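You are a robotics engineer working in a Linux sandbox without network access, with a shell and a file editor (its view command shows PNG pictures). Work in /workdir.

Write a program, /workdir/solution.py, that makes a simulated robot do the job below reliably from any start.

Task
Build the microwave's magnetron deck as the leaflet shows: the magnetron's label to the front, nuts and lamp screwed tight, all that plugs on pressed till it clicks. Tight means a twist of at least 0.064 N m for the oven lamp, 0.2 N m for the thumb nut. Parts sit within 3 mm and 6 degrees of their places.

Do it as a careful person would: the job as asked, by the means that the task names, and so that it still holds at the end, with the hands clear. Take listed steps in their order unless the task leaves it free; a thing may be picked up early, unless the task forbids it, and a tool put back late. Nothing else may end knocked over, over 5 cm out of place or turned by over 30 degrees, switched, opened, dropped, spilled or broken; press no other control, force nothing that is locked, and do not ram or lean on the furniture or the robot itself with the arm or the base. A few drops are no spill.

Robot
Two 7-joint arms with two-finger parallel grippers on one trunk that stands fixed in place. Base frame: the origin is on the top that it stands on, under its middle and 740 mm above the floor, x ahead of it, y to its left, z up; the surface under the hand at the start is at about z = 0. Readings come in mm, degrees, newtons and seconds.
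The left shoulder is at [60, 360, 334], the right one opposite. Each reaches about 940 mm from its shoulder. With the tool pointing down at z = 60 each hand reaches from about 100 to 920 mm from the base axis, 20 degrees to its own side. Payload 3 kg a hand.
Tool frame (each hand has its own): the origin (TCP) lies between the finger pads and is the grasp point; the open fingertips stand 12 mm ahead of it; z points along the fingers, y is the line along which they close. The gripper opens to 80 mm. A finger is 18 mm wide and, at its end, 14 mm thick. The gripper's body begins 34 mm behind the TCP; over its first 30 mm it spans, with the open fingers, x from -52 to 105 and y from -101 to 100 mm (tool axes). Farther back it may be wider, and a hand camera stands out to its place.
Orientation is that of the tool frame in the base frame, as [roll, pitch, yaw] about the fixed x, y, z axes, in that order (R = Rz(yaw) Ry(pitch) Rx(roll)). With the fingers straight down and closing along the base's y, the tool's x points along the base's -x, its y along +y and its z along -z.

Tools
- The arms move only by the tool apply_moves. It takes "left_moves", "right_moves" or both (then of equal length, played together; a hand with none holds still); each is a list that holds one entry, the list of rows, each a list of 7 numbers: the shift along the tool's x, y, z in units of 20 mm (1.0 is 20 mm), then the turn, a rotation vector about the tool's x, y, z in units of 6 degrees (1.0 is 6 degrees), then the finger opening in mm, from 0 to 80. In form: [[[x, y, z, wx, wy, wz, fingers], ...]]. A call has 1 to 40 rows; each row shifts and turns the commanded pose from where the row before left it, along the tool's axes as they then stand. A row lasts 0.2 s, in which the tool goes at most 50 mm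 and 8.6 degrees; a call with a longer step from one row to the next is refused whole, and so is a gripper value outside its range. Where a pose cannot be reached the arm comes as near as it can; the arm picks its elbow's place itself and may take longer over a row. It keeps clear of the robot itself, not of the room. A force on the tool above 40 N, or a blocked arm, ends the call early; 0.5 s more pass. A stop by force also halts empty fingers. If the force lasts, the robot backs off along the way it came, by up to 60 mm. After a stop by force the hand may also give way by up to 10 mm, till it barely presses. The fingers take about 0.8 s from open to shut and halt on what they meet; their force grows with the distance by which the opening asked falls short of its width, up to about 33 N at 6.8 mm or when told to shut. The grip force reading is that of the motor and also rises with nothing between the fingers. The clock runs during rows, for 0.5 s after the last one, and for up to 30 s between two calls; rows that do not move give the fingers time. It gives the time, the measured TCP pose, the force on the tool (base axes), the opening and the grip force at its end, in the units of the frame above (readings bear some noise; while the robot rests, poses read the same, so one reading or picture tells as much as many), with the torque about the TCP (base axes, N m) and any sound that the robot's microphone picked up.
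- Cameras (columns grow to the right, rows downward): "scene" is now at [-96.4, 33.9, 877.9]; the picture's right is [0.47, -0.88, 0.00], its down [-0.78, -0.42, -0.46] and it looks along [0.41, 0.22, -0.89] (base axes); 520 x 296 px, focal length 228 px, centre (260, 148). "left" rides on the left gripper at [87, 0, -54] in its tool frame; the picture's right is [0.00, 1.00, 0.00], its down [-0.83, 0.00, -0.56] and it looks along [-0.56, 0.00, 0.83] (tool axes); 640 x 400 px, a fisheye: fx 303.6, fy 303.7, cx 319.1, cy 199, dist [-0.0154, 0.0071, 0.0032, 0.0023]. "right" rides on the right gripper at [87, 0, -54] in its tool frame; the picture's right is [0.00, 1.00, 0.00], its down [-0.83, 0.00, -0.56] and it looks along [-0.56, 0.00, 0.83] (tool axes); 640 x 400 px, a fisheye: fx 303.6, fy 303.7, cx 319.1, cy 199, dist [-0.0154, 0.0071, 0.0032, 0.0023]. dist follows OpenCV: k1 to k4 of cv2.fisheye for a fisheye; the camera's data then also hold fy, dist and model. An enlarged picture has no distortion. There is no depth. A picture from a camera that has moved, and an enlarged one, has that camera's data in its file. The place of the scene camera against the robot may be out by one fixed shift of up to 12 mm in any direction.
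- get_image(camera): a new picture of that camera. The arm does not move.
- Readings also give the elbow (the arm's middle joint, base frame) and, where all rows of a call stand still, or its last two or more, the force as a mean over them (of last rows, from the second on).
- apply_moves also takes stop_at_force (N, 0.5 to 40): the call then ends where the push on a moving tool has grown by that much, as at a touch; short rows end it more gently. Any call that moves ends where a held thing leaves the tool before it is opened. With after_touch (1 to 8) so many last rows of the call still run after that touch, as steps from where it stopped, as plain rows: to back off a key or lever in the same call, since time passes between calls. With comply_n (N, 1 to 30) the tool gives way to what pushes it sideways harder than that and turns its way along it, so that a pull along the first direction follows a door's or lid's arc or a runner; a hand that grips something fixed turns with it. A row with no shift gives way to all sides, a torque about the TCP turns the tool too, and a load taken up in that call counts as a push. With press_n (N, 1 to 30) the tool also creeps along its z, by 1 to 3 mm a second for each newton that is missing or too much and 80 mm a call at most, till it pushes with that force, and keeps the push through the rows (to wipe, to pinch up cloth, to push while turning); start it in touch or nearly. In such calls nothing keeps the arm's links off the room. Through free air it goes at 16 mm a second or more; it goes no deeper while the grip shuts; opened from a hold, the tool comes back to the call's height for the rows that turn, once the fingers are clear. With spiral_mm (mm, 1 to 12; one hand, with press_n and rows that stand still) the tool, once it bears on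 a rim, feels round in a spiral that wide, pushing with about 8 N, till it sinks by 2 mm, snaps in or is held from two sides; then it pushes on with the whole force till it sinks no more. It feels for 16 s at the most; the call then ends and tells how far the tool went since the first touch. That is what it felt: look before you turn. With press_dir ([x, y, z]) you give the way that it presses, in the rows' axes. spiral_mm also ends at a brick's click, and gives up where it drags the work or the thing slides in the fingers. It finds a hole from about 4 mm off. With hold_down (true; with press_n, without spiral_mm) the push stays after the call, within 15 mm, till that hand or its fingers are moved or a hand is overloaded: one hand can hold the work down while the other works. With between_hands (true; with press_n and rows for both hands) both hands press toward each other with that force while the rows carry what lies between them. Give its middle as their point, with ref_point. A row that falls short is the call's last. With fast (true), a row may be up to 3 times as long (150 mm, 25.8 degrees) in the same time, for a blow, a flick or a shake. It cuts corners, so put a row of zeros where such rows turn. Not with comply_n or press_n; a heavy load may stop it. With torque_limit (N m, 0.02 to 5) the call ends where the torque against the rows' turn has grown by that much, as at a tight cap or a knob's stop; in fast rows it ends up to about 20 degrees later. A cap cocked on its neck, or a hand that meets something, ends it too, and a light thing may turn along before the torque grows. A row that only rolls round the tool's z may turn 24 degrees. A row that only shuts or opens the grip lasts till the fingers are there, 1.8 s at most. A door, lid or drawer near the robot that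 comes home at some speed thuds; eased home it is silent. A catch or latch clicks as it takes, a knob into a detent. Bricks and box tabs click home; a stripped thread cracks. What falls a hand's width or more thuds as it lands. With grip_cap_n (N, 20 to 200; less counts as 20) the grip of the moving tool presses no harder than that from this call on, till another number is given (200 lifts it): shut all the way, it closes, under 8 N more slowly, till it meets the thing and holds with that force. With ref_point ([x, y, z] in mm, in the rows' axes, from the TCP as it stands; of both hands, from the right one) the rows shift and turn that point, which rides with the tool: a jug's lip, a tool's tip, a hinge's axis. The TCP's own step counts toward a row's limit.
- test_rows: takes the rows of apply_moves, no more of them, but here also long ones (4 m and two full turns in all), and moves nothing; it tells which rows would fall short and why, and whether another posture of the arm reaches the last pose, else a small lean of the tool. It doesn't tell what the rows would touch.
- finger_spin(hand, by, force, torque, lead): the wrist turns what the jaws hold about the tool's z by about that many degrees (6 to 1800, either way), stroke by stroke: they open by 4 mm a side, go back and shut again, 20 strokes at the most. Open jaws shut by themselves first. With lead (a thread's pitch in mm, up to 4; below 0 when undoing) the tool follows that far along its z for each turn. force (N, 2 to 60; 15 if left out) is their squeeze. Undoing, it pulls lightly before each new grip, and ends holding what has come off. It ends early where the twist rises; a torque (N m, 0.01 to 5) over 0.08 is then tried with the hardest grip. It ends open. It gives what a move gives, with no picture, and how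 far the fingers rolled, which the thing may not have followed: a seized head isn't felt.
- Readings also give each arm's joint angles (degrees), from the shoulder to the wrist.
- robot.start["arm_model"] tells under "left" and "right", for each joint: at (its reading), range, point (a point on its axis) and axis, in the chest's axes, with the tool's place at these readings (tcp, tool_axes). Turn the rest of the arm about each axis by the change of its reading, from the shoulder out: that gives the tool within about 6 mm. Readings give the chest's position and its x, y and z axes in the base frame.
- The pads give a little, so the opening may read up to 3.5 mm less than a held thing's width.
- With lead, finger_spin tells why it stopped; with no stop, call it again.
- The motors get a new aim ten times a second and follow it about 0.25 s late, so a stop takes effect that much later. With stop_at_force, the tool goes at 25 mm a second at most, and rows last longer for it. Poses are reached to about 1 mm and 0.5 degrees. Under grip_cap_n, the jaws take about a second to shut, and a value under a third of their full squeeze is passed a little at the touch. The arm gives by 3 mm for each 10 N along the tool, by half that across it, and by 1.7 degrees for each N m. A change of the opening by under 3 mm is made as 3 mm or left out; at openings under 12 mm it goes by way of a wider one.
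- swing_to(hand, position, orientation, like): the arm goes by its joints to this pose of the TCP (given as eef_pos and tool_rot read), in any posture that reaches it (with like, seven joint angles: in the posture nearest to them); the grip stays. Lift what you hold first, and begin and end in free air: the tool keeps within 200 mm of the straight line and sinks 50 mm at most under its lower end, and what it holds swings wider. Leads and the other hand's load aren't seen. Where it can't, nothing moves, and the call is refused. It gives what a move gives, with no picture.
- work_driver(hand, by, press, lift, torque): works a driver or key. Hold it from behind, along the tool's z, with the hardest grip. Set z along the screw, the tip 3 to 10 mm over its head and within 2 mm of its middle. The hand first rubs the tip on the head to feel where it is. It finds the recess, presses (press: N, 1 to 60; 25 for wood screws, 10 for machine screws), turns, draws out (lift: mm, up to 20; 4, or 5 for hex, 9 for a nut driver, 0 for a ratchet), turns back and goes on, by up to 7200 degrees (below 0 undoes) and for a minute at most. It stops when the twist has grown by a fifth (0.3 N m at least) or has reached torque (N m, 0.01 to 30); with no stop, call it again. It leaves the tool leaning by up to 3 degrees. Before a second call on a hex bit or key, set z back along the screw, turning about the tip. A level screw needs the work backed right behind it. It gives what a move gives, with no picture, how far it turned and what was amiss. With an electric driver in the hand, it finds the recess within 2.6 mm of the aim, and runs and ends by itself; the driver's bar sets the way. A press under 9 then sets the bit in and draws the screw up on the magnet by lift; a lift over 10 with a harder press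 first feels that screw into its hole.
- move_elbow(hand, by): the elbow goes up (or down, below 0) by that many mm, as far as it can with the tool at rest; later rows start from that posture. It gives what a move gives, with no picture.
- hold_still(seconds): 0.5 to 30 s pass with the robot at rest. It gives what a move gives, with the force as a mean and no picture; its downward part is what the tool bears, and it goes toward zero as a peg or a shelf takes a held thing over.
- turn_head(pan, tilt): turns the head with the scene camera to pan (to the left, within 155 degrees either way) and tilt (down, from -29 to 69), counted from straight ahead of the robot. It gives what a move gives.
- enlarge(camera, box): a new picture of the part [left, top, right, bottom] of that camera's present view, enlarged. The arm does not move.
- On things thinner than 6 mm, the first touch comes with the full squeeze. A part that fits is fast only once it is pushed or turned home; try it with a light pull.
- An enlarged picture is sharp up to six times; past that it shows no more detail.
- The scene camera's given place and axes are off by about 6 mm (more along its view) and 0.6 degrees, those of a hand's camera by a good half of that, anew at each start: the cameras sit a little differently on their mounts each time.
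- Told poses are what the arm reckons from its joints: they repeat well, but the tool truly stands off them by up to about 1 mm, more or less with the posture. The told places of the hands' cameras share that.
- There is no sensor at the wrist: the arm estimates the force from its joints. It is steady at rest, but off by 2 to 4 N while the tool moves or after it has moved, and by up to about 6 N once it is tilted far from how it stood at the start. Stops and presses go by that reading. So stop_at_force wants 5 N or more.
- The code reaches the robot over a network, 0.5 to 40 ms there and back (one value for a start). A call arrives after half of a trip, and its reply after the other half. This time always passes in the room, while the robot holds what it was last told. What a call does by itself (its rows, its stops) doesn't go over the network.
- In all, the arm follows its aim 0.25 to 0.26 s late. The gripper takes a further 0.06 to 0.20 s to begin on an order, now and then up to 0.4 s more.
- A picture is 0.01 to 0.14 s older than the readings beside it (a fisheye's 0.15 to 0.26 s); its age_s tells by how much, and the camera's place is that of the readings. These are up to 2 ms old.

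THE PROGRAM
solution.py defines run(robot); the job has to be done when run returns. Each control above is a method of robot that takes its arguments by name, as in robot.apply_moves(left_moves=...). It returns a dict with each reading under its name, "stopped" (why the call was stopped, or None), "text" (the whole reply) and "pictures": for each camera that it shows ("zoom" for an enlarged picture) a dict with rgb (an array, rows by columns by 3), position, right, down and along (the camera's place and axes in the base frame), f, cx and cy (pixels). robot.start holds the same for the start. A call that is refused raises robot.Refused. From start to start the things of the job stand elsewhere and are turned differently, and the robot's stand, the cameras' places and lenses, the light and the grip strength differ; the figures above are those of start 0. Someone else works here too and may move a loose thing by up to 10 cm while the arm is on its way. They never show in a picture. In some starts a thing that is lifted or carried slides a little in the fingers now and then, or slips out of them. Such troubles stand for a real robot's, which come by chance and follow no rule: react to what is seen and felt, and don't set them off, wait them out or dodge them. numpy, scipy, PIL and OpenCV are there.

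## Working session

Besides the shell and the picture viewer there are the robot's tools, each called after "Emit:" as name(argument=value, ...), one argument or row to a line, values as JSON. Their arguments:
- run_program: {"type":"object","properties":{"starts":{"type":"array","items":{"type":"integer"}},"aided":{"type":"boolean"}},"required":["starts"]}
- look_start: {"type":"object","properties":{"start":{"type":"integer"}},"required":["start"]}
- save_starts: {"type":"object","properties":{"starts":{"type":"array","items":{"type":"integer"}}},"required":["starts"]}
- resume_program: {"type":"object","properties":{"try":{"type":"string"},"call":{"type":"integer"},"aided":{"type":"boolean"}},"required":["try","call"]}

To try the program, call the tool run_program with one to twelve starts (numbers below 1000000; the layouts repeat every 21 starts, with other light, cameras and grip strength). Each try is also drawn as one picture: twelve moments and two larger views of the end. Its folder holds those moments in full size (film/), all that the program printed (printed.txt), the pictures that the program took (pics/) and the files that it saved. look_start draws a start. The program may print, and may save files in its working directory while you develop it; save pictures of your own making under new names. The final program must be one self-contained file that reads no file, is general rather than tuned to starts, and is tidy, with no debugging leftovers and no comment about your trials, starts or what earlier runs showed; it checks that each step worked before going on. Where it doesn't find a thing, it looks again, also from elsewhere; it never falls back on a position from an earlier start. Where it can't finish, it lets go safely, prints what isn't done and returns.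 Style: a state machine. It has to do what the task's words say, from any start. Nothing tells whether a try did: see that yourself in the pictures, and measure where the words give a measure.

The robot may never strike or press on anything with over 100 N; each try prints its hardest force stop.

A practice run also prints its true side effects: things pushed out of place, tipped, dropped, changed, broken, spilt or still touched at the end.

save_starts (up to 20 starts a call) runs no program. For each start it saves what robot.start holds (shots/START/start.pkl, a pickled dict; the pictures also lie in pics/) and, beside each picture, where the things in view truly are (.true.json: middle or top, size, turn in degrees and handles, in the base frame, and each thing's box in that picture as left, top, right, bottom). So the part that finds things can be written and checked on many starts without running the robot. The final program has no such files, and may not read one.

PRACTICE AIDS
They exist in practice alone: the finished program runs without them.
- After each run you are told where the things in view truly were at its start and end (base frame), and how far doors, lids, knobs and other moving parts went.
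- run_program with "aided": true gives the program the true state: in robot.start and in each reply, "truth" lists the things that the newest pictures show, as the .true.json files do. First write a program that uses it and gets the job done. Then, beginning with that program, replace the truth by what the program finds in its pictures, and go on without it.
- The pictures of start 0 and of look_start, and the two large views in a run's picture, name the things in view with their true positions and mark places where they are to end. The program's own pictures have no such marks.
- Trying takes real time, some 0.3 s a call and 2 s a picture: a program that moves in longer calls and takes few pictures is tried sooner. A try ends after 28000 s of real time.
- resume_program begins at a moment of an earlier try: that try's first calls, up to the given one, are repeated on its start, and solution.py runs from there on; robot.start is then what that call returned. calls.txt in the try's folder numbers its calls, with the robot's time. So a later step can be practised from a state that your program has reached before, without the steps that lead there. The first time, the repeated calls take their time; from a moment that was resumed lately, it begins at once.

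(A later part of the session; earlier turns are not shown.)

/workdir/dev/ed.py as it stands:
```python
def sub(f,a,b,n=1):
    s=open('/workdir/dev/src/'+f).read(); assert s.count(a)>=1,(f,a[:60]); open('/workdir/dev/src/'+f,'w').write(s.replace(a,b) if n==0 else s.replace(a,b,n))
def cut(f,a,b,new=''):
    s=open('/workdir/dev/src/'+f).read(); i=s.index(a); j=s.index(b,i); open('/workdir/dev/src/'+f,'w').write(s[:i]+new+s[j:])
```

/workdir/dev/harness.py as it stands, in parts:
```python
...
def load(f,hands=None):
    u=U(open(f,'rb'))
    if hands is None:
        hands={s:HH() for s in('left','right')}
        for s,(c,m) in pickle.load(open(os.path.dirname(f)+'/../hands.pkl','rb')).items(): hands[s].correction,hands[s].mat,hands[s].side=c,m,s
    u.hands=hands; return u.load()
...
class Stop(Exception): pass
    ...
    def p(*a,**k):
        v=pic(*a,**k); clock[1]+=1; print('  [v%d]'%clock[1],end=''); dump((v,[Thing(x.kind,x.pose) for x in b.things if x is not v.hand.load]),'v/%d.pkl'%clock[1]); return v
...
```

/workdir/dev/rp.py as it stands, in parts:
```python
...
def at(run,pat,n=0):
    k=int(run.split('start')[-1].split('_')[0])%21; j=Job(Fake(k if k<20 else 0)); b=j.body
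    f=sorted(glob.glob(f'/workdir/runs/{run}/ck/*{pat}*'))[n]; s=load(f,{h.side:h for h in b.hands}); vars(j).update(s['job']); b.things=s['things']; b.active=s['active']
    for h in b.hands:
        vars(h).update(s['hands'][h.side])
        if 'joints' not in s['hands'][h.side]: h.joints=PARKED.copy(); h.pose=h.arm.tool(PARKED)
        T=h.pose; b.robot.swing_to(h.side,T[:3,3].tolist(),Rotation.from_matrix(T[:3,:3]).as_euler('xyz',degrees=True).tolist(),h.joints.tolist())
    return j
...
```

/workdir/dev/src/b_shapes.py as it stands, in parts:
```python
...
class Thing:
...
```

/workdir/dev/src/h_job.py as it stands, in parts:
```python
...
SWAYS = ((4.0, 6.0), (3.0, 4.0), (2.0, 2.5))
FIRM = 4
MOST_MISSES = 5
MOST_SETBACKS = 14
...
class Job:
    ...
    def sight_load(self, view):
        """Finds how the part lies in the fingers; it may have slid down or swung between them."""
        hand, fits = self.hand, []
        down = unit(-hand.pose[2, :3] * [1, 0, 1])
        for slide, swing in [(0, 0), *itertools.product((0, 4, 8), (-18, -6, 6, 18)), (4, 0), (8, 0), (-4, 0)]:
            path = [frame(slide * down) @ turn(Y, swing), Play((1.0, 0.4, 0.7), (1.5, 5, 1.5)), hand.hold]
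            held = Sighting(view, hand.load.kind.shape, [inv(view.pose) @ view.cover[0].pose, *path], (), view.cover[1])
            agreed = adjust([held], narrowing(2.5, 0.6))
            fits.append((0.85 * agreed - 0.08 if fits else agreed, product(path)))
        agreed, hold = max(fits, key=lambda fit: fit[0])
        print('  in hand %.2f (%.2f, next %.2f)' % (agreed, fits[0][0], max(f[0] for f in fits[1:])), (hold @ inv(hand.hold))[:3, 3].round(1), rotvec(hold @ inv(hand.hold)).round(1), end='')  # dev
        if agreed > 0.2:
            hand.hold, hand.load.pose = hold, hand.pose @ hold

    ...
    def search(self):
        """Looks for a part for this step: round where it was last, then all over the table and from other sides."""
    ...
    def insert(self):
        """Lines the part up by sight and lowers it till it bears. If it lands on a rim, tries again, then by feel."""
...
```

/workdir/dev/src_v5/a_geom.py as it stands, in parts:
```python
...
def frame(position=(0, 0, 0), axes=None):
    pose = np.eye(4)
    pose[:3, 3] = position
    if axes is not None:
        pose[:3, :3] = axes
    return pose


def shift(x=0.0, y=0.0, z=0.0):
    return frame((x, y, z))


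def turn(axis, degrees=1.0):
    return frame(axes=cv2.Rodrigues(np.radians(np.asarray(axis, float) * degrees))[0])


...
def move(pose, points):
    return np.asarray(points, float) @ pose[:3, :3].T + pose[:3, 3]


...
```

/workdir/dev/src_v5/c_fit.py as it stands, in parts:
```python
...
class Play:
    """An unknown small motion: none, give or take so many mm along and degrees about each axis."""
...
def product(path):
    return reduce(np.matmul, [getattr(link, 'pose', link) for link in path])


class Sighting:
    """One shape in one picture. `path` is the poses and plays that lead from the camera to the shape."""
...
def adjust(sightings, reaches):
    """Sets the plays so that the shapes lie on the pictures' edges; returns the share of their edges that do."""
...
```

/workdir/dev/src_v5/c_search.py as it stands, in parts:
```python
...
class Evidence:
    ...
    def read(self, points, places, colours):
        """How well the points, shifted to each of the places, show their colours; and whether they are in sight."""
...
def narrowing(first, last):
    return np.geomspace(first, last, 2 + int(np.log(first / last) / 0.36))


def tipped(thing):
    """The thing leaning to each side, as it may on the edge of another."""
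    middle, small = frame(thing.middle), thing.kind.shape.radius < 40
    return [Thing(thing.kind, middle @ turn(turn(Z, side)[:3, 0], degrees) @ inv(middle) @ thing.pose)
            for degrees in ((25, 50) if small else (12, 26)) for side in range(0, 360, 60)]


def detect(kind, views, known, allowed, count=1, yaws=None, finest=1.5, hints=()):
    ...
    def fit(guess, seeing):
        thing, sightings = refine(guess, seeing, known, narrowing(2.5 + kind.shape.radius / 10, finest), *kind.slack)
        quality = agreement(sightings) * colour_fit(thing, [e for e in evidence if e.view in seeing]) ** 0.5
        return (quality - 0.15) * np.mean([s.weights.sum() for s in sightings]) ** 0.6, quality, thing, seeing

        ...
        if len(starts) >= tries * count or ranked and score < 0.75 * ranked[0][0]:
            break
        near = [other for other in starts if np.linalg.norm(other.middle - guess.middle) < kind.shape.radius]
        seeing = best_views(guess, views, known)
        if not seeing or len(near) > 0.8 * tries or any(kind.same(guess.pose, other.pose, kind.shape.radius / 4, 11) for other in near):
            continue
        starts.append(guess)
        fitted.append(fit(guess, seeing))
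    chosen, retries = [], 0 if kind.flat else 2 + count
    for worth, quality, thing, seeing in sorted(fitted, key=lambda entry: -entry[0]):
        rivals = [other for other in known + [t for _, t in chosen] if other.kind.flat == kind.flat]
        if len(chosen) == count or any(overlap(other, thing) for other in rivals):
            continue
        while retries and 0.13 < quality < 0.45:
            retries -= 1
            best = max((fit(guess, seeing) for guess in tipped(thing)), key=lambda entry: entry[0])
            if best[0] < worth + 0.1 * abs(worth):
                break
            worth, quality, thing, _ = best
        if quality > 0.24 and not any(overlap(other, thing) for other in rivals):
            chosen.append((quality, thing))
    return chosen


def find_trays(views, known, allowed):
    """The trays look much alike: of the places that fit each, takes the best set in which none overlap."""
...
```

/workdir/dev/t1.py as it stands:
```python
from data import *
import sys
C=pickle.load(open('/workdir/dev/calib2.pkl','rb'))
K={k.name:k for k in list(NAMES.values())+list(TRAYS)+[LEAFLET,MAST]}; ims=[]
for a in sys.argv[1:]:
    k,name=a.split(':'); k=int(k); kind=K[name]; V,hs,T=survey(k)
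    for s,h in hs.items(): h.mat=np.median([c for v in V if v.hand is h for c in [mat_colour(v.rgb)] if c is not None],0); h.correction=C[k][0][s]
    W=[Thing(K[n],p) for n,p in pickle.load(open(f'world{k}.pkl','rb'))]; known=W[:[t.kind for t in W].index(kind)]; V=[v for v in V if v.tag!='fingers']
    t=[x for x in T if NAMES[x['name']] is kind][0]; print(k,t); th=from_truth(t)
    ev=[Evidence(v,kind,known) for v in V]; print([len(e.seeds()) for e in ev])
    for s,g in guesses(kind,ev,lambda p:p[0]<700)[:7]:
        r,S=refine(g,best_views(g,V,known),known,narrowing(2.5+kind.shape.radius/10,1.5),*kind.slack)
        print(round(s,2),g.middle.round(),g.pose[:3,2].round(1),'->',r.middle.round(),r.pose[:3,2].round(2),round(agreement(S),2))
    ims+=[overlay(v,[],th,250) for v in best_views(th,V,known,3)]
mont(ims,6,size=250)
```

```bash
cd /workdir/dev; cat rp.py tgrasp.py ttray.py /tmp/t1.py harness.py
```

```text
import sys,glob,time,re
from lib import *
from fake import Fake
from harness import load
np.set_printoptions(suppress=True,linewidth=200)
def at(run,pat,n=0):
    k=int(run.split('start')[-1].split('_')[0])%21; j=Job(Fake(k if k<20 else 0)); b=j.body
    f=sorted(glob.glob(f'/workdir/runs/{run}/ck/*{pat}*'))[n]; s=load(f,{h.side:h for h in b.hands}); vars(j).update(s['job']); b.things=s['things']; b.active=s['active']
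    for h in b.hands:
        vars(h).update(s['hands'][h.side])
        if 'joints' not in s['hands'][h.side]: h.joints=PARKED.copy(); h.pose=h.arm.tool(PARKED)
        T=h.pose; b.robot.swing_to(h.side,T[:3,3].tolist(),Rotation.from_matrix(T[:3,:3]).as_euler('xyz',degrees=True).tolist(),h.joints.tolist())
    return j
def why(j):
    b=j.body; src=Site(b,j.part,j.part.pose,max(20,j.step.entry+4),SLANT)
    for name,site in [('src',src)]+[('goal',g) for g in j.goal_sites()]:
        for h in b.hands:
            t=time.time(); gs=grips_of(j.part.kind); opts=[(g,i) for _,g in gs for _,i in site.options(g,h)]; fits=[(g,i) for g,i in opts if site.fit(g,i)]
            ok=[(g,i) for g,i in fits[::1+len(fits)//60] if site.stance_in(g,h,i)]
            print(name,h.side,len(gs),len(opts),len(fits),len(ok),sorted({(int(g.width),g.lean) for g,i in ok}),'%.0fs'%(time.time()-t))
"""tgrasp.py N layouts…: share of randomly moved parts that cannot be gripped"""
from rp import *
N=int(sys.argv[1]); bad=[]; tot=0; t0=time.time()
for k in map(int,sys.argv[2:]):
    f=sorted(glob.glob(f'/workdir/runs/*_start{k}/ck/003_*'))[-1]; j=at(f.split('/')[3],'003_'); b=j.body; j.steps=leaflet_steps()
    deck=b.known(DECK)[0]; R=np.random.default_rng(k)
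    deck.pose=frame(best_pull(deck,deck.middle,[(-110,-75,0),(-190,-50,0)],[t for t in b.things if t.kind in PARTS or t.kind in TRAYS]))@deck.pose
    for h in b.hands: h.arm.leeway=5
    for i,st in enumerate(j.steps):
        j.step=st
        if not j.loose(st.kind): j.part=Thing(st.kind,j.seat()); b.things.append(j.part); st.part=j.part; continue
        j.part=part=min(j.loose(st.kind),key=lambda p:np.linalg.norm(p.middle-j.seat()[:3,3])); m=part.middle
        for n in range(N+1):
            for _ in range(50 if n else 0):
                d=part.kind.downs[R.integers(len(part.kind.downs))]
                T=frame(m*[1,1,0]+turn(Z,R.uniform(0,360))[:3,0]*R.uniform(30,100))@turn(Z,R.uniform(0,360))@part.kind.resting(d)
                if b.on_table(T[:3,3],30) and Spot([t for t in b.things if t is not part],T[:3,3]).distance(move(T,part.kind.shape.wires)+Z*3).min()>2.5: part.pose=T; break
            tot+=1; src=Site(b,part,part.pose,max(20,st.entry+4),SLANT)
            if not any(src.stance(g,h) for _,g in sorted(grips_of(part.kind),key=lambda e:e[0]) for h in b.hands if src.options(g,h)):
                near=min((t for t in b.things if t is not part),key=lambda t:t.kind.shape.distance(move(inv(t.pose),part.kind.shape.outline@part.pose[:3,:3].T+part.pose[:3,3])).min())
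                t1=time.time(); p=best_push(b,part); print(k,i,n,part.kind.name,part.middle.round().astype(int),part.pose[2,:3].round(1),near.kind.name,'push',p and (p[1][2].round()[:2],p[1][1][2,2:4].round(1)),'%.0fs'%(time.time()-t1),flush=True); bad.append((k,i,part.pose.copy()))
        part.pose=j.seat(); st.part=part
print(len(bad),'of',tot,'%.0fs'%(time.time()-t0)); import pickle; pickle.dump(bad,open(f'/tmp/bad{sys.argv[2]}.pkl','wb'))
from rp import *
for run in sys.argv[1:]:
    d='/workdir/runs/'+run; s=load(glob.glob(d+'/ck/003_*')[0]); L=open(d+'/log.txt').read(); n=int(re.findall(r'\[v(\d+)\]',L[:re.search(r'make_room|settle',L).start()])[-1])
    vs=[load(f'{d}/v/{i}.pkl')[0] for i in range(1,n+1)]; vs=vs[:-8]+vs[-6:]
    j=at(run,'003_'); b=j.body; old=[(t.kind.name[:3],t.middle[:2].round().astype(int).tolist()) for t in b.things if t.kind in TRAYS]
    known=[t for t in b.things if t.kind in (MAST,DECK,LEAFLET,WALL)]; out=[]
    for kind in TRAYS[:3]:
        f=detect(kind,vs,known,b.on_table,2,yaws=None if kind is NUT_TRAY else np.arange(-126,-53,12.0))
        out.append(kind.name[:3]+' '+' '.join('%.2f(%d,%d)'%(q,*t.middle[:2]) for q,t in f))
    print(run[4:],old,'\n    ',' | '.join(out),flush=True)
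import sys; sys.path.insert(0,'/workdir/dev')
from rp import *
def go(run,pat,n=0,sb=None,lee=None):
    j=at(run,pat,n); t=time.time(); j.stroke=None
    if sb is not None: j.setbacks=sb
    if lee is not None:
        for h in j.body.hands: h.arm.leeway=lee
    try: s=j.plan(); print(run,pat,s.__name__,j.stroke, j.goal.at[:3,3].round(), j.goal.hand.side, j.target[:3,2:4].T.round(2) if s.__name__=='nudge' else j.grip.tool[:3,3].round(1),'%.0fs'%(time.time()-t))
    except Setback as e: print(run,pat,'SB',e,'%.0fs'%(time.time()-t))
    return j
go('026_start38','182_plan',sb=1,lee=5)
go('026_start32','028_plan',sb=0,lee=0)
go('026_start32','028_plan',sb=1,lee=0)
go('026_start32','028_plan',sb=1,lee=5)
"""dev wrapper: logs, checkpoints (ck/NN.pkl at each choose), pictures with overlays; resumes by time_s"""
import sys,time,pickle,os,glob,traceback,json
import lib
from lib import *
KINDS={k.name:k for k in vars(lib).values() if isinstance(k,Kind)}; KINDS.update({k.name:k for k in TRAYS})
class P(pickle.Pickler):
    def persistent_id(s,o):
        if isinstance(o,Kind): return ('f',[k for k in np.arange(0,810)/10 if False] or float(o.shape.solids[0].points[:,1].max()*-2)) if o.name=='fingers' else ('k',o.name)
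        if isinstance(o,Hand): return ('h',o.side)
class U(pickle.Unpickler):
    def persistent_load(s,p): return KINDS[p[1]] if p[0]=='k' else fingers_at(round(p[1],1)) if p[0]=='f' else s.hands[p[1]]
def dump(o,f):
    with open(f,'wb') as h: P(h).dump(o)
class HH: pass
def load(f,hands=None):
    u=U(open(f,'rb'))
    if hands is None:
        hands={s:HH() for s in('left','right')}
        for s,(c,m) in pickle.load(open(os.path.dirname(f)+'/../hands.pkl','rb')).items(): hands[s].correction,hands[s].mat,hands[s].side=c,m,s
    u.hands=hands; return u.load()
TN={'magnetron deck':'deck','mesh gasket':'gasket','fan motor':'motor','air duct':'duct','rubber grommet':'grommet','thumb nut':'nut','thermal cutout':'cutout','filter box lid':'lid','blower wheel':'wheel','cartridge fuse':'fuse','power relay':'relay','terminal boot':'boot','oven lamp':'lamp'}
def truth(job,b):
    p=job.part; ts=[t for t in getattr(b,'truth',None) or [] if TN.get(t['name'],t['name'])==p.kind.name]
    if ts:
        t=min(ts,key=lambda t:np.linalg.norm(t['centre']-p.middle)); print('  TRUE',np.array(t['centre']),'yaw',t['yaw'],'tilt',t['tilt'],'mine',(p.middle-t['centre']).round(1),'yaw %.0f'%np.degrees(np.arctan2(p.pose[1,0],p.pose[0,0])) if p.kind.fold<3 else '')
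class Stop(Exception): pass
def drive(robot,stop=lambda job,state:False,patch=None,resume=None):
    out=sys.stdout; sys.stdout=open('log.txt','w',buffering=1); os.makedirs('ck',exist_ok=True); os.makedirs('v',exist_ok=True)
    np.set_printoptions(suppress=True,linewidth=200)
    t=robot.start['time_s']; saved=None; cv2.setNumThreads(1)
    if t>0:
        fs=sorted([f for f in sorted(glob.glob('/workdir/runs/*start%s/ck/*.pkl'%os.getcwd().split('start')[-1])) if not resume or all(w in f for w in resume.split())],key=lambda f:-abs(float(f.split('_')[-1][:-4])-t)); print('time',t)
        st=pickle.load(open('/workdir/shots/1/start.pkl','rb')); robot_start=dict(robot.start); 
        lens=pickle.load(open(os.path.dirname(fs[-1])+'/../lens.pkl','rb')); robot_start.update(lens)
        class R:
            start=robot_start
            def __getattr__(s,n): return getattr(robot,n)
        job=Job(R()); b=job.body; saved=load(fs[-1],{h.side:h for h in b.hands}); print('resumed',fs[-1])
        for h in b.hands: vars(h).update({k:v for k,v in saved['hands'][h.side].items() if k not in('joints','pose')})
        b.things,b.active=saved['things'],saved['active']; fresh=job.steps; vars(job).update(saved['job'])
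        for a in job.steps:
            n=min((n for n in fresh if n.kind is a.kind),key=lambda n:gap(n.seat,a.seat)[0])
            for k,v in vars(n).items():
                if k not in('part','fast') or not hasattr(a,k): setattr(a,k,v)
    else:
        job=Job(robot); b=job.body; lens=dict(arm_model=robot.start['arm_model'],pictures={s:{k:robot.start['pictures'][s][k] for k in('f','cx','cy')} for s in('left','right')})
    pickle.dump(lens,open('lens.pkl','wb'))
    call=b.call; clock=[t,0]; texts=open('texts.txt','w',buffering=1)
    def c(n,**k):
        try: r=call(n,**k)
        except Setback as e:
            texts.write('REFUSED %s %s %s\n'%(n,k,e)); print('  REFUSED',n,e,*([np.round(k['like']),'from',np.round([h for h in b.hands if h.side==k['hand']][0].joints),np.round(k['position']),np.round([h for h in b.hands if h.side==k['hand']][0].pose[:3,3])] if n=='swing_to' else [])); raise
        clock[0]=r.get('time_s',clock[0]); b.reply=r
        if n=='enlarge': b.truth=r.get('truth')
        extra=[l for l in r['text'].split('\n') if not l.startswith(('left_','right_','time_s','chest','head','truth','left joints allow','right joints allow'))]
        texts.write('%.2f %s %s | %s\n'%(clock[0],n,{a:v for a,v in k.items() if 'moves' not in a and a not in('position','orientation','like')},' / '.join(extra)[:400]))
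        return r
    b.call=c; pic=b.picture
    def p(*a,**k):
        v=pic(*a,**k); clock[1]+=1; print('  [v%d]'%clock[1],end=''); dump((v,[Thing(x.kind,x.pose) for x in b.things if x is not v.hand.load]),'v/%d.pkl'%clock[1]); return v
    b.picture=p
    if patch: patch(job)
    state=getattr(job,saved['state']) if saved else job.rise; t0=time.time(); n=0
    try:
        while state:
            name=state.__name__; n+=1; i=job.steps.index(job.step) if job.step else -1
            pickle.dump({h.side:(h.correction,h.mat) for h in b.hands},open('hands.pkl','wb'))
            if name not in('rise','survey'):
                dump(dict(state=name,things=b.things,active=b.active,job={k:v for k,v in vars(job).items() if k!='body' and not callable(v)}|({'views':[]} if name in('choose','study') else {}),hands={h.side:{k:getattr(h,k) for k in('correction','mat','asked','load','hold','trail','joints','pose','opening')} for h in b.hands}),'ck/%03d_%s_%.2f.pkl'%(n,name,clock[0]))
            if name!='choose': print('%s %d %s t=%.2f real %.0f cpu %.0f'%(name,i,job.step.kind.name if job.step else '',clock[0],time.time()-t0,time.process_time()))
            if stop(job,name): break
            try:
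                state=state()
                if name in('study','check') and job.part: truth(job,b)
            except Setback as e:
                if name in('study','check','pick','carry','insert') and job.part: truth(job,b)
                print('  at',b.active.pose[:3,3].round(1),b.active.force); state=job.after(e)
    except Exception: traceback.print_exc(file=sys.stdout)
    print('end t=%.2f real %.0f cpu %.0f'%(clock[0],time.time()-t0,time.process_time()))
    sys.stdout=out; return job
```

```bash
cd /workdir/dev; cat src/c_fit.py | sed -n 60,215p; time python3 ttray.py 028_start35; grep -i 'tray\|rack' /workdir/runs/028_start35/*.txt | head -5
```

```text
        return ((pixels > border) & (pixels < self.size - 1 - border)).all(-1)

    def cast(self, pixels, height):
        """Where the rays of these pixels meet the level plane at `height`."""
        flat = (np.asarray(pixels, float) - self.middle) / self.f
        rays = np.concatenate([flat, np.ones(flat.shape[:-1] + (1,))], -1) @ self.pose[:3, :3].T
        return self.pose[:3, 3] + rays * ((height - self.pose[2, 3]) / np.minimum(rays[..., 2], -1e-3))[..., None]

    def clear(self, points, others=(), own=None):
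        """Which points in the base frame lie in the picture with nothing in front of them but `own`."""
        seen = self.inside(self.project(points))
        if seen.any():
            things = [thing for thing in (*self.cover, *others) if thing is not own]
            seen[seen] = in_sight(self.pose[:3, 3], points[seen], things, self.balls)
        return seen

    def edge_offsets(self, pixels, normals, reach):
        """Up to three colour edges along each normal: their offsets in pixels, and their strengths."""
        level = int(np.clip(np.ceil(np.log2(reach / 9)), 0, 3))
        zoom = 2 ** level
        steps = np.arange(-np.ceil(reach / zoom) - 2, np.ceil(reach / zoom) + 3)
        line = (pixels[:, None] + 0.5) / zoom - 0.5 + steps[:, None] * normals[:, None]
        along = normals[:, None, ::-1] * [1.5, -1.5]
        profile = sum(cv2.remap(smoothed(self, level), (line + k * along).astype(np.float32), None, cv2.INTER_LINEAR,
                                borderMode=cv2.BORDER_REPLICATE) for k in (-1, 0, 1)) / 3
        slope = np.linalg.norm(profile[:, 2:] - profile[:, :-2], axis=2) / 2
        before, here, after = slope[:, :-2], slope[:, 1:-1], slope[:, 2:]
        strength = np.where((here >= before) & (here > after) & (here > 2.0), here, 0)
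        place = steps[2:-2] + (before - after) / np.minimum(2 * (before - 2 * here + after), -1e-6)
        best = np.argsort(-strength, axis=1)[:, :3]
        strength = np.take_along_axis(strength, best, 1)
        return np.where(strength > 0, np.take_along_axis(place, best, 1) * zoom, 0), strength


class Play:
    """An unknown small motion: none, give or take so many mm along and degrees about each axis."""

    def __init__(self, mm, degrees):
        self.spread = np.r_[np.broadcast_to(mm, 3), np.broadcast_to(degrees, 3)].astype(float)
        self.pose = np.eye(4)

    def offset(self):
        return np.r_[self.pose[:3, 3], np.degrees(cv2.Rodrigues(self.pose[:3, :3])[0][:, 0])]

    def change(self, step):
        self.pose = frame(self.pose[:3, 3] + step[:3], turn(step[3:])[:3, :3] @ self.pose[:3, :3])


def product(path):
    return reduce(np.matmul, [getattr(link, 'pose', link) for link in path])


class Sighting:
    """One shape in one picture. `path` is the poses and plays that lead from the camera to the shape."""

    def __init__(self, view, shape, path, others=(), own=None):
        self.view, self.shape, self.path, self.others, self.own = view, shape, path, others, own

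    def search(self, reach):
        """Samples the shape's visible edges, and finds the picture's edges within `reach` mm of them."""
        view, relative = self.view, product(self.path)
        points, tangents, weights = self.shape.contour(inv(relative)[:3, 3])
        local = move(relative, points)
        seen = view.clear(move(view.pose, local), self.others, self.own)
        self.share = weights[seen].sum() / max(weights.sum(), 1e-9)
        self.points, self.weights = points[seen], weights[seen]
        self.pixels = view.pixels(local[seen])
        ahead = view.pixels(move(relative, self.points + 0.1 * tangents[seen]))
        self.normals = unit(ahead - self.pixels)[:, ::-1] * [1, -1]
        self.reach = max(2.5, reach * view.f / max(move(relative, self.shape.centre)[2], 50))
        self.offsets = self.strength = np.zeros((0, 3))
        if seen.any():
            self.offsets, self.strength = view.edge_offsets(self.pixels, self.normals, self.reach)

    def equations(self):
        """Misses in pixels, their weights, and how they change with each play."""
        relative, levers = np.eye(4), {}
        for link in self.path:
            if isinstance(link, Play):
                levers[link] = relative @ frame(link.pose[:3, 3])
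            relative = relative @ getattr(link, 'pose', link)
        points = move(relative, self.points)
        misses = self.offsets - ((self.view.pixels(points) - self.pixels) * self.normals).sum(1)[:, None]
        merit = np.sqrt(self.strength) / (1 + (misses / (0.35 * self.reach)) ** 2)
        rows, best = np.arange(len(points)), merit.argmax(1)
        misses, strength = misses[rows, best], self.strength[rows, best]
        self.agree = np.maximum(0, 1 - (misses / self.reach) ** 2) ** 2 / (1 + (misses / (0.3 * self.reach)) ** 2)
        self.agree *= strength / (strength + 4)
        pull = np.column_stack([self.normals, -(self.normals * points[:, :2]).sum(1) / points[:, 2]])
        pull *= self.view.f / points[:, 2:]
        changes = {play: np.hstack([pull @ lever[:3, :3], np.radians(np.cross(points - lever[:3, 3], pull)) @ lever[:3, :3]])
                   for play, lever in levers.items()}
        return misses, self.agree * self.weights, changes


def adjust(sightings, reaches):
    """Sets the plays so that the shapes lie on the pictures' edges; returns the share of their edges that do."""
    plays = list({link: None for sighting in sightings for link in sighting.path if isinstance(link, Play)})
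    columns = {play: np.arange(6) + 6 * index for index, play in enumerate(plays)}
    stiffness = np.concatenate([play.spread for play in plays]) ** -2
    for reach in reaches:
        for sighting in sightings:
            sighting.search(reach)
        for _ in range(4):
            matrix, vector = np.diag(stiffness), -stiffness * np.concatenate([play.offset() for play in plays])
            for sighting in sightings:
                misses, weights, changes = sighting.equations()
                used = np.concatenate([columns[play] for play in changes])
                change = np.hstack(list(changes.values()))
                weights = weights / (0.5 * sighting.reach) ** 2
                matrix[np.ix_(used, used)] += change.T @ (change * weights[:, None])
                vector[used] += change.T @ (misses * weights)
            for play, step in zip(plays, np.linalg.solve(matrix, vector).reshape(-1, 6)):
                play.change(step)
    return agreement(sightings)


def agreement(sightings):
    return float(sum(s.agree @ s.weights for s in sightings) / max(sum(s.weights.sum() for s in sightings), 1e-9))


def loosened(thing, mm, degrees):
    """The path to a thing that may be off by so much along and about the base's axes."""
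    return [frame(thing.middle), Play(mm, degrees), frame(-thing.middle) @ thing.pose]


def camera_path(view):
    return [Play(view.slop, min(view.slop / 8, 0.1)), inv(view.pose)]


def refine(thing, views, others, reaches, mm=(6, 6, 3), degrees=(8, 8, 15)):
    """The thing laid on its edges in the views, and its sightings."""
    path = loosened(thing, mm, degrees)
    sightings = [Sighting(view, thing.kind.shape, camera_path(view) + path, others, thing) for view in views]
    adjust(sightings, reaches)
    return Thing(thing.kind, product(path)), sightings


def calibrate(views, deck, others, reaches):
    """Finds how the cameras truly sit on their hands, from the deck and the fingers; returns the deck."""
    mounts = {view.hand: Play(4, 0.5) for view in views}
    path = loosened(deck, (8, 8, 0.2), (0.05, 0.05, 3))
    sightings = []
    for view in views:
        mount, fingers = mounts[view.hand], view.cover[0]
        sightings += [Sighting(view, deck.kind.shape, [mount, Play(0.25, 0.03), inv(view.pose)] + path, others),
                      Sighting(view, fingers.kind.shape, [mount, inv(view.pose) @ fingers.pose], own=fingers)]
    agreed = adjust(sightings, reaches)
    for hand, mount in mounts.items():
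        hand.correction = hand.correction @ inv(mount.pose)
    return Thing(deck.kind, product(path)), agreed


start35 [('lam', [427, 290]), ('fus', [427, -130]), ('nut', [265, -316]), ('mag', [263, 407])] 
     lam 0.52(427,-126) 0.37(427,289) | fus 0.62(427,-130) 0.45(427,325) | nut 0.44(265,-316) 0.41(443,-82)
/workdir/runs/028_start35/log.txt:    next to lamp tray 0.42 0.32 [ 0.5 -0.8 -0.4]
/workdir/runs/028_start35/log.txt:    next to lamp tray 0.38 0.35 [ 0.1  1.  -0.2]
/workdir/runs/028_start35/log.txt:    next to lamp tray 0.45 0.35 [-0.  -0.4  0.1]
/workdir/runs/028_start35/log.txt:    next to lamp tray 0.35 0.25 [-0.  -0.1 -0. ]
/workdir/runs/028_start35/log.txt:    next to lamp tray 0.33 0.25 [ 0.3  0.3 -0.1]
real	0m4.848s
user	0m4.397s
sys	0m0.355s
```

```bash
cd /workdir/dev; cat ed.py; cat > /tmp/e1.py <<'E'
import sys; sys.path.insert(0,'/workdir/dev')
from ed import *
sub('c_search.py','''def tipped(thing):
    """The thing leaning to each side, as it may on the edge of another."""
    middle, small''','''def variants(thing):
    """Poses that may be mistaken for this one: of a tray, along its length; of a part, leaning on the edge of something."""
    if thing.kind.flat:
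        return [Thing(thing.kind, thing.pose @ shift(side * length)) for length in (15, 30, 45) for side in BOTH]
    middle, small''')
sub('c_search.py','chosen, retries = [], 0 if kind.flat else 2 + count','chosen, retries = [], 2 + count')
sub('c_search.py','''        while retries and 0.13 < quality < 0.45:
            retries -= 1
            best = max((fit(guess, seeing) for guess in tipped(thing)), key=lambda entry: entry[0])''','''        while retries and 0.13 < quality < (0.6 if kind.flat else 0.45):
            retries -= 1
            best = max((fit(guess, seeing) for guess in variants(thing)), key=lambda entry: entry[0])''')
E
cp -r src src_v6; cat > ttray2.py <<'E'
from rp import *
for run in sys.argv[1:]:
    d='/workdir/runs/'+run; s=load(glob.glob(d+'/ck/003_*')[0]); L=open(d+'/log.txt').read(); n=int(re.findall(r'\[v(\d+)\]',L[:re.search(r'make_room|settle',L).start()])[-1])
    vs=[load(f'{d}/v/{i}.pkl')[0] for i in range(1,n+1)]; vs=vs[:-8]+vs[-6:]
    j=at(run,'003_'); b=j.body
    known=[t for t in b.things if t.kind in (MAST,DECK,LEAFLET,WALL)]; t0=time.time()
    tr={t.kind:t for t in find_trays(vs,known,b.on_table)}
    def loc(tk,k): return [move(inv(tr[tk].pose),p.middle)[:2].round().astype(int).tolist() for p in b.known(k)] if tk in tr else None
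    print(run[4:],'gasket',loc(LAMP_TRAY,GASKET),'lamp',loc(LAMP_TRAY,LAMP),'fuse',loc(FUSE_TRAY,FUSE),'relay',loc(FUSE_TRAY,RELAY),'nuts',np.mean(loc(NUT_TRAY,NUT)+loc(NUT_TRAY,GROMMET),axis=0).round(),'%.0fs'%(time.time()-t0),flush=True)
E
ls /workdir/runs | tr '\n' ' '; R=$(ls -d /workdir/runs/028_* /workdir/runs/026_* | xargs -n1 basename); python3 ttray2.py $R
```

```text
def sub(f,a,b,n=1):
    s=open('/workdir/dev/src/'+f).read(); assert s.count(a)>=1,(f,a[:60]); open('/workdir/dev/src/'+f,'w').write(s.replace(a,b) if n==0 else s.replace(a,b,n))
def cut(f,a,b,new=''):
    s=open('/workdir/dev/src/'+f).read(); i=s.index(a); j=s.index(b,i); open('/workdir/dev/src/'+f,'w').write(s[:i]+new+s[j:])
002_start1 003_start0 004_start0 005_start0 006_start0 007_start2 007_start4 008_start2 008_start4 009_start8 010_start0 010_start1 010_start2 010_start3 010_start4 010_start5 010_start6 010_start7 010_start8 010_start9 011_start1 012_start1 013_start1 013_start13 013_start5 014_start1 014_start13 014_start2 014_start5 015_start1 015_start13 015_start2 015_start5 016_start13 016_start4 016_start5 017_start1 018_start1 019_start3 020_start1 020_start13 020_start2 020_start4 020_start5 020_start7 021_start1 021_start13 021_start19 021_start3 021_start4 021_start5 021_start8 022_start0 022_start10 022_start15 022_start16 022_start17 022_start18 022_start6 022_start9 023_start0 023_start12 023_start13 023_start17 023_start5 023_start8 023_start9 024_start0 024_start1 024_start10 024_start12 024_start13 024_start18 024_start4 024_start8 025_start0 025_start1 025_start11 025_start12 025_start14 025_start18 025_start19 025_start4 025_start8 026_start23 026_start24 026_start26 026_start27 026_start28 026_start30 026_start32 026_start36 026_start37 026_start38 027_start23 027_start24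 027_start28 027_start32 027_start37 027_start38 028_start21 028_start22 028_start25 028_start29 028_start31 028_start33 028_start34 028_start35 028_start39 028_start40 start23 gasket [[100, 0]] lamp [[-121, 16]] fuse [[-46, 1]] relay [[170, 37]] nuts [ 4. 11.] 4s
start24 gasket [[100, 0]] lamp [[-69, -6]] fuse [[-45, 1]] relay [[152, -48]] nuts [ 62. -20.] 4s
start26 gasket [[100, 0]] lamp [[-101, 1]] fuse [[-45, 0]] relay [[-157, -7]] nuts [ 37. -24.] 4s
start27 gasket [[100, 0]] lamp [[-73, -13]] fuse [[-49, 1]] relay [[153, -49]] nuts [-0. 46.] 4s
start28 gasket [[-348, 29]] lamp [[-547, 59]] fuse [[413, 20]] relay [[236, -20]] nuts [ 31. -33.] 3s
start30 gasket [[100, 0]] lamp [[-99, 0]] fuse [[-45, 0]] relay [[-209, -387]] nuts [60.  2.] 4s
start32 gasket [[100, 0]] lamp [[-99, 1]] fuse [[-45, 1]] relay [[82, 88]] nuts [ 50. -37.] 4s
start36 gasket [[100, 0]] lamp [[-56, 5]] fuse [[-45, 0]] relay [[15, -29]] nuts [29. 65.] 4s
start37 gasket [[100, 0]] lamp [[-98, -1]] fuse [[-45, 1]] relay [[224, -58]] nuts [-53.  49.] 4s
start38 gasket [[100, 1]] lamp [[-63, 15]] fuse [[-46, 0]] relay [[-144, -336]] nuts [17. 22.] 4s
start21 gasket [[100, 0]] lamp [[-69, -10]] fuse [[-45, 1]] relay [[-155, 6]] nuts [-16.  17.] 4s
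start22 gasket [[100, 0]] lamp [[-75, -17]] fuse [[-45, 1]] relay [[5, 13]] nuts [-38.  67.] 5s
start25 gasket [[99, 0]] lamp [[-101, 0]] fuse [[-45, 1]] relay [[95, 195]] nuts [-30.  14.] 5s
start29 gasket [[99, 0]] lamp [[-100, 1]] fuse [[-45, 1]] relay [[121, 59]] nuts [ -2. -16.] 5s
start31 gasket [[100, 0]] lamp [[-101, 0]] fuse [[-46, 1]] relay [[132, 1]] nuts [ 79. -12.] 5s
start33 gasket [[100, 0]] lamp [[-101, 0]] fuse [[-49, 1]] relay [[28, -304]] nuts [ 91. -50.] 5s
start34 gasket [[99, -2]] lamp [[-100, 0]] fuse [[-45, 1]] relay [[73, -77]] nuts [-101.    2.] 5s
start35 gasket [[70, 0]] lamp [[-130, 0]] fuse [[-45, 1]] relay [[-124, -315]] nuts [-26.  68.] 5s
start39 gasket [[100, 0]] lamp [[-125, -10]] fuse [[-45, 1]] relay [[224, -55]] nuts [38.  4.] 4s
start40 gasket [[100, 0]] lamp [[-100, -1]] fuse [[-46, 1]] relay [[-140, -33]] nuts [-34.  50.] 4s
```

```bash
cd /workdir/dev; python3 /tmp/e1.py; python3 ttray2.py 026_start28 028_start35 027_start28; python3 ttray.py 026_start28 028_start35 027_start28
```

```text
start28 gasket [[100, 0]] lamp [[-101, 0]] fuse [[-45, 1]] relay [[-226, -11]] nuts [ 31. -33.] 7s
start35 gasket [[100, 0]] lamp [[-100, 0]] fuse [[-45, 1]] relay [[-124, -315]] nuts [-26.  68.] 8s
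start28 gasket [[100, 0]] lamp [[-101, 0]] fuse [[-45, 0]] relay [[-226, -12]] nuts [ 30. -34.] 7s
start28 [('nut', [250, -369]), ('fus', [461, -160]), ('lam', [451, 335])] 
     lam 0.53(460,-156) 0.58(449,291) | fus 0.61(460,-160) 0.46(449,298) | nut 0.41(249,-368) 0.34(470,-109)
start35 [('lam', [427, 290]), ('fus', [427, -130]), ('nut', [265, -316]), ('mag', [263, 407])] 
     lam 0.52(427,-126) 0.58(427,319) | fus 0.62(427,-130) 0.45(427,325) | nut 0.44(265,-316) 0.41(443,-82)
start28 [('lam', [460, -154]), ('fus', [449, 298]), ('nut', [249, -371]), ('mag', [287, 369])] 
     lam 0.51(459,-153) 0.57(449,291) | fus 0.60(461,-160) 0.45(449,298) | nut 0.45(248,-370) 0.34(470,-110)
```

```bash
cd /workdir/dev; (python3 ttray2.py $(ls -d /workdir/runs/028_* /workdir/runs/026_* /workdir/runs/025_* | xargs -n1 basename) > /tmp/tt2.txt 2>&1 &) ; awk '/^choose|^study 3/{p=1} p' /workdir/runs/028_start31/log.txt | sed -n 1,48p | cut -c1-230
```

```text
study 3 magnetron t=429.10 real 639 cpu 75
  [v49]  [v50]  study 0.57 [0.8 0. ] [308. 455.  65.] [-0.  0.  1.]
    next to lamp tray 0.64 0.57 [-0.1  1.3  0.3]
    next to lid 0.00 0.00 [0. 0. 0.]
    next to magnetron stand 0.44 0.61 [ 1.6  0.2 -0.5]
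  TRUE [308. 455.  65.] yaw -90.0 tilt 0 mine [0.3 0.3 0.3] yaw -90
plan 3 magnetron t=445.20 real 662 cpu 80
  plan 7.2 left lean 24 width 50 direct True open 64 64 way 2 2
pick 3 magnetron t=445.20 real 675 cpu 92
  [v51]  part 0.76 share 1.00 [ 0.2  0.  -0.2] [0.3 0. ]
  [v52]  part 0.65 share 0.96 [-0.2 -0.  -0.1] [0.3 0. ]
  gripped 49.9 of 50.0 [0.3 0.2]
carry 3 magnetron t=474.60 real 701 cpu 92
  [v53]  in hand 0.13 (0.13, next 0.08) [ 0.3 -0.1 -0.3] [-0.1  0.1 -0.8]  base 0.75 0.75 w596 [ 0.8 -0.9  0.4] [ 0.09 -0.02  0.02]
insert 3 magnetron t=486.20 real 717 cpu 93
  [v54]  in hand 0.17 (0.17, next 0.11) [-1.2 -0.4  0.6] [-0.   1.4 -0.4]  base 0.74 0.74 w946 [ 0.7 -0.9  0.3] [0.09 0.01 0.03]
  off [ 0.2 -0.1 22. ] [-0.2 -0.1 -0.2]  down to 16.9 [ 0.5  1.1 -5.5]
  straight to 16.8 [ 0.3 -0.  16.8] [-1.7  1.7  4.4]
retry 3 magnetron t=492.70 real 732 cpu 94
insert 3 magnetron t=494.00 real 734 cpu 94
  [v55]  in hand 0.18 (0.18, next 0.11) [ 0.  -0.4  0.8] [ 0.1 -0.9  0.1]  base 0.73 0.73 w1296 [ 0.7 -0.9  0.3] [0.1  0.   0.04]
  off [-0.4  0.1 22.4] [-0.1  0.2 -0.2]  down to 16.9 [ 0.2  1.4 -6.2]
  straight to 16.9 [ 0.3  0.3 16.8] [-5.3  2.3  9.2]
retry 3 magnetron t=500.60 real 748 cpu 96
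insert 3 magnetron t=501.90 real 749 cpu 96
  [v56]  in hand 0.19 (0.19, next 0.12) [ 0.3 -0.4  0.2] [ 0.2 -0.9  0.2]  base 0.73 0.73 w1647 [ 0.7 -1.   0.3] [ 0.12 -0.01  0.04]
  off [ 0.2  0.2 23.5] [ 0.1 -0.2  0.2]  down to 17.0 [ 0.3  1.9 -4.2]
  straight to 16.9 [ 0.1  0.3 16.8] [-3.3  3.4  8.8]
  spiral to 17.4 [-2.  -0.9 17.6] [ 1.8  0.5 -4.3]
retry 3 magnetron t=515.20 real 773 cpu 98
insert 3 magnetron t=516.30 real 775 cpu 98
  [v57]  in hand 0.14 (0.13, next 0.14) [-2.1 -0.   7.9] [ 0.4 -1.1  0.2]  base 0.73 0.73 w1998 [ 0.6 -1.   0.3] [ 0.12 -0.01  0.04]
  off [ 0.   0.2 22.8] [-0.   0.  -0.1]  down to 17.1 [-0.2  0.9 -5.5]
  straight to 17.0 [ 0.8 -0.3 16.9] [-5.   1.2  9.4]
  spiral to 17.6 [-2.2 -1.5 17.8] [ 0.4 -0.7 -3.9]
retry 3 magnetron t=529.70 real 835 cpu 100
insert 3 magnetron t=530.80 real 839 cpu 100
  [v58]  in hand 0.19 (0.19, next 0.12) [-0.1 -0.2  0.2] [ 0.4 -0.9  0.1]  base 0.73 0.73 w2348 [ 0.6 -1.   0.3] [ 0.12 -0.02  0.04]
  off [-0.2 -0.6 23.3] [ 0.1 -0.1 -0.3]  down to 17.1 [-0.2  1.  -6.5]
  straight to 17.2 [ 0.5 -0.3 17. ] [-4.2  1.9  7.9]
  spiral to 18.2 [-1.5  4.3 17.5] [ 0.4 -0.8 -4. ]
retry 3 magnetron t=554.20 real 951 cpu 102
  at [298.9 286.8 145.4] [-0.3  0.9 -6.3]
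SETBACK the magnetron does not go in
recover 3 magnetron t=555.70 real 955 cpu 102
replan 3 magnetron t=558.60 real 961 cpu 102
  at [297.8 287.9 265.1] [ 0.7  1.3 -7. ]
SETBACK there is no way to put the magnetron down
```

```bash
cd /workdir/dev; cat > /tmp/e2.py <<'E'
import sys; sys.path.insert(0,'/workdir/dev')
from ed import *
cut('h_job.py','''        for slide, swing in [(0, 0), *itertools''','''        print('  in hand''','''        for slips in SLIPS:
            for slide, swing in slips:
                path = [frame(slide * down) @ turn(Y, swing), Play((1.0, 0.4, 0.7), (1.5, 5, 1.5)), hand.hold]
                held = Sighting(view, hand.load.kind.shape, [inv(view.pose) @ view.cover[0].pose, *path], (), view.cover[1])
                agreed = adjust([held], narrowing(2.5, 0.6))
                fits.append((0.85 * agreed - 0.08 if fits else agreed, product(path)))
            agreed, hold = max(fits, key=lambda fit: fit[0])
            if agreed > 0.3:
                break
''')
sub('h_job.py','''FIRM = 4
''','''SLIPS = ([(0, 0), (4, 0), (8, 0), (-4, 0), *itertools.product((0, 4, 8), (-18, -6, 6, 18))],
         [*itertools.product((12, 16, 20, 24), (0, -10, 10, -22, 22)), *itertools.product((0, 6), (-42, -30, 30, 42))])
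FIRM = 4
''')
E
python3 /tmp/e2.py; ls /workdir/runs/028_start31/ck | sed -n 28,50p | tr '\n' ' '; cat > /tmp/t2.py <<'E'
import sys; sys.path.insert(0,'/workdir/dev')
from rp import *
j=at('028_start31','insert_486')
for n in (53,54,56):
    j=at('028_start31','insert_486')
    v=load(f'/workdir/runs/028_start31/v/{n}.pkl',{h.side:h for h in j.body.hands})[0]; t=time.time(); j.sight_load(v); print(time.time()-t)
E
python3 /tmp/t2.py; cat /tmp/tt2.txt | awk '{print $1,$3,$4,$8,$9,$10}' | tr '\n' ';'
```

```text
030_carry_348.00.pkl 031_insert_355.20.pkl 032_press_364.60.pkl 033_check_367.80.pkl 034_settle_371.30.pkl 035_choose_371.30.pkl 036_study_371.30.pkl 037_plan_387.90.pkl 038_pick_387.90.pkl 039_carry_410.50.pkl 040_insert_418.80.pkl 041_press_423.20.pkl 042_check_425.20.pkl 043_settle_429.10.pkl 044_choose_429.10.pkl 045_study_429.10.pkl 046_plan_445.20.pkl 047_pick_445.20.pkl 048_carry_474.60.pkl 049_insert_486.20.pkl 050_retry_492.70.pkl 051_insert_494.00.pkl 052_retry_500.60.pkl   in hand 0.47 (0.13, next 0.47) [-6.8 -0.  16.1] [ 0.   0.1 -0. ]1.2312448024749756
  in hand 0.47 (0.17, next 0.47) [-7.   0.1 16.3] [ 0.  -0.8  0.1]1.1558539867401123
  in hand 0.48 (0.19, next 0.48) [-6.9 -0.1 16. ] [0.  0.3 0.2]1.1530108451843262
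start0 [[100, 0]] fuse [[-45, 1]];
```

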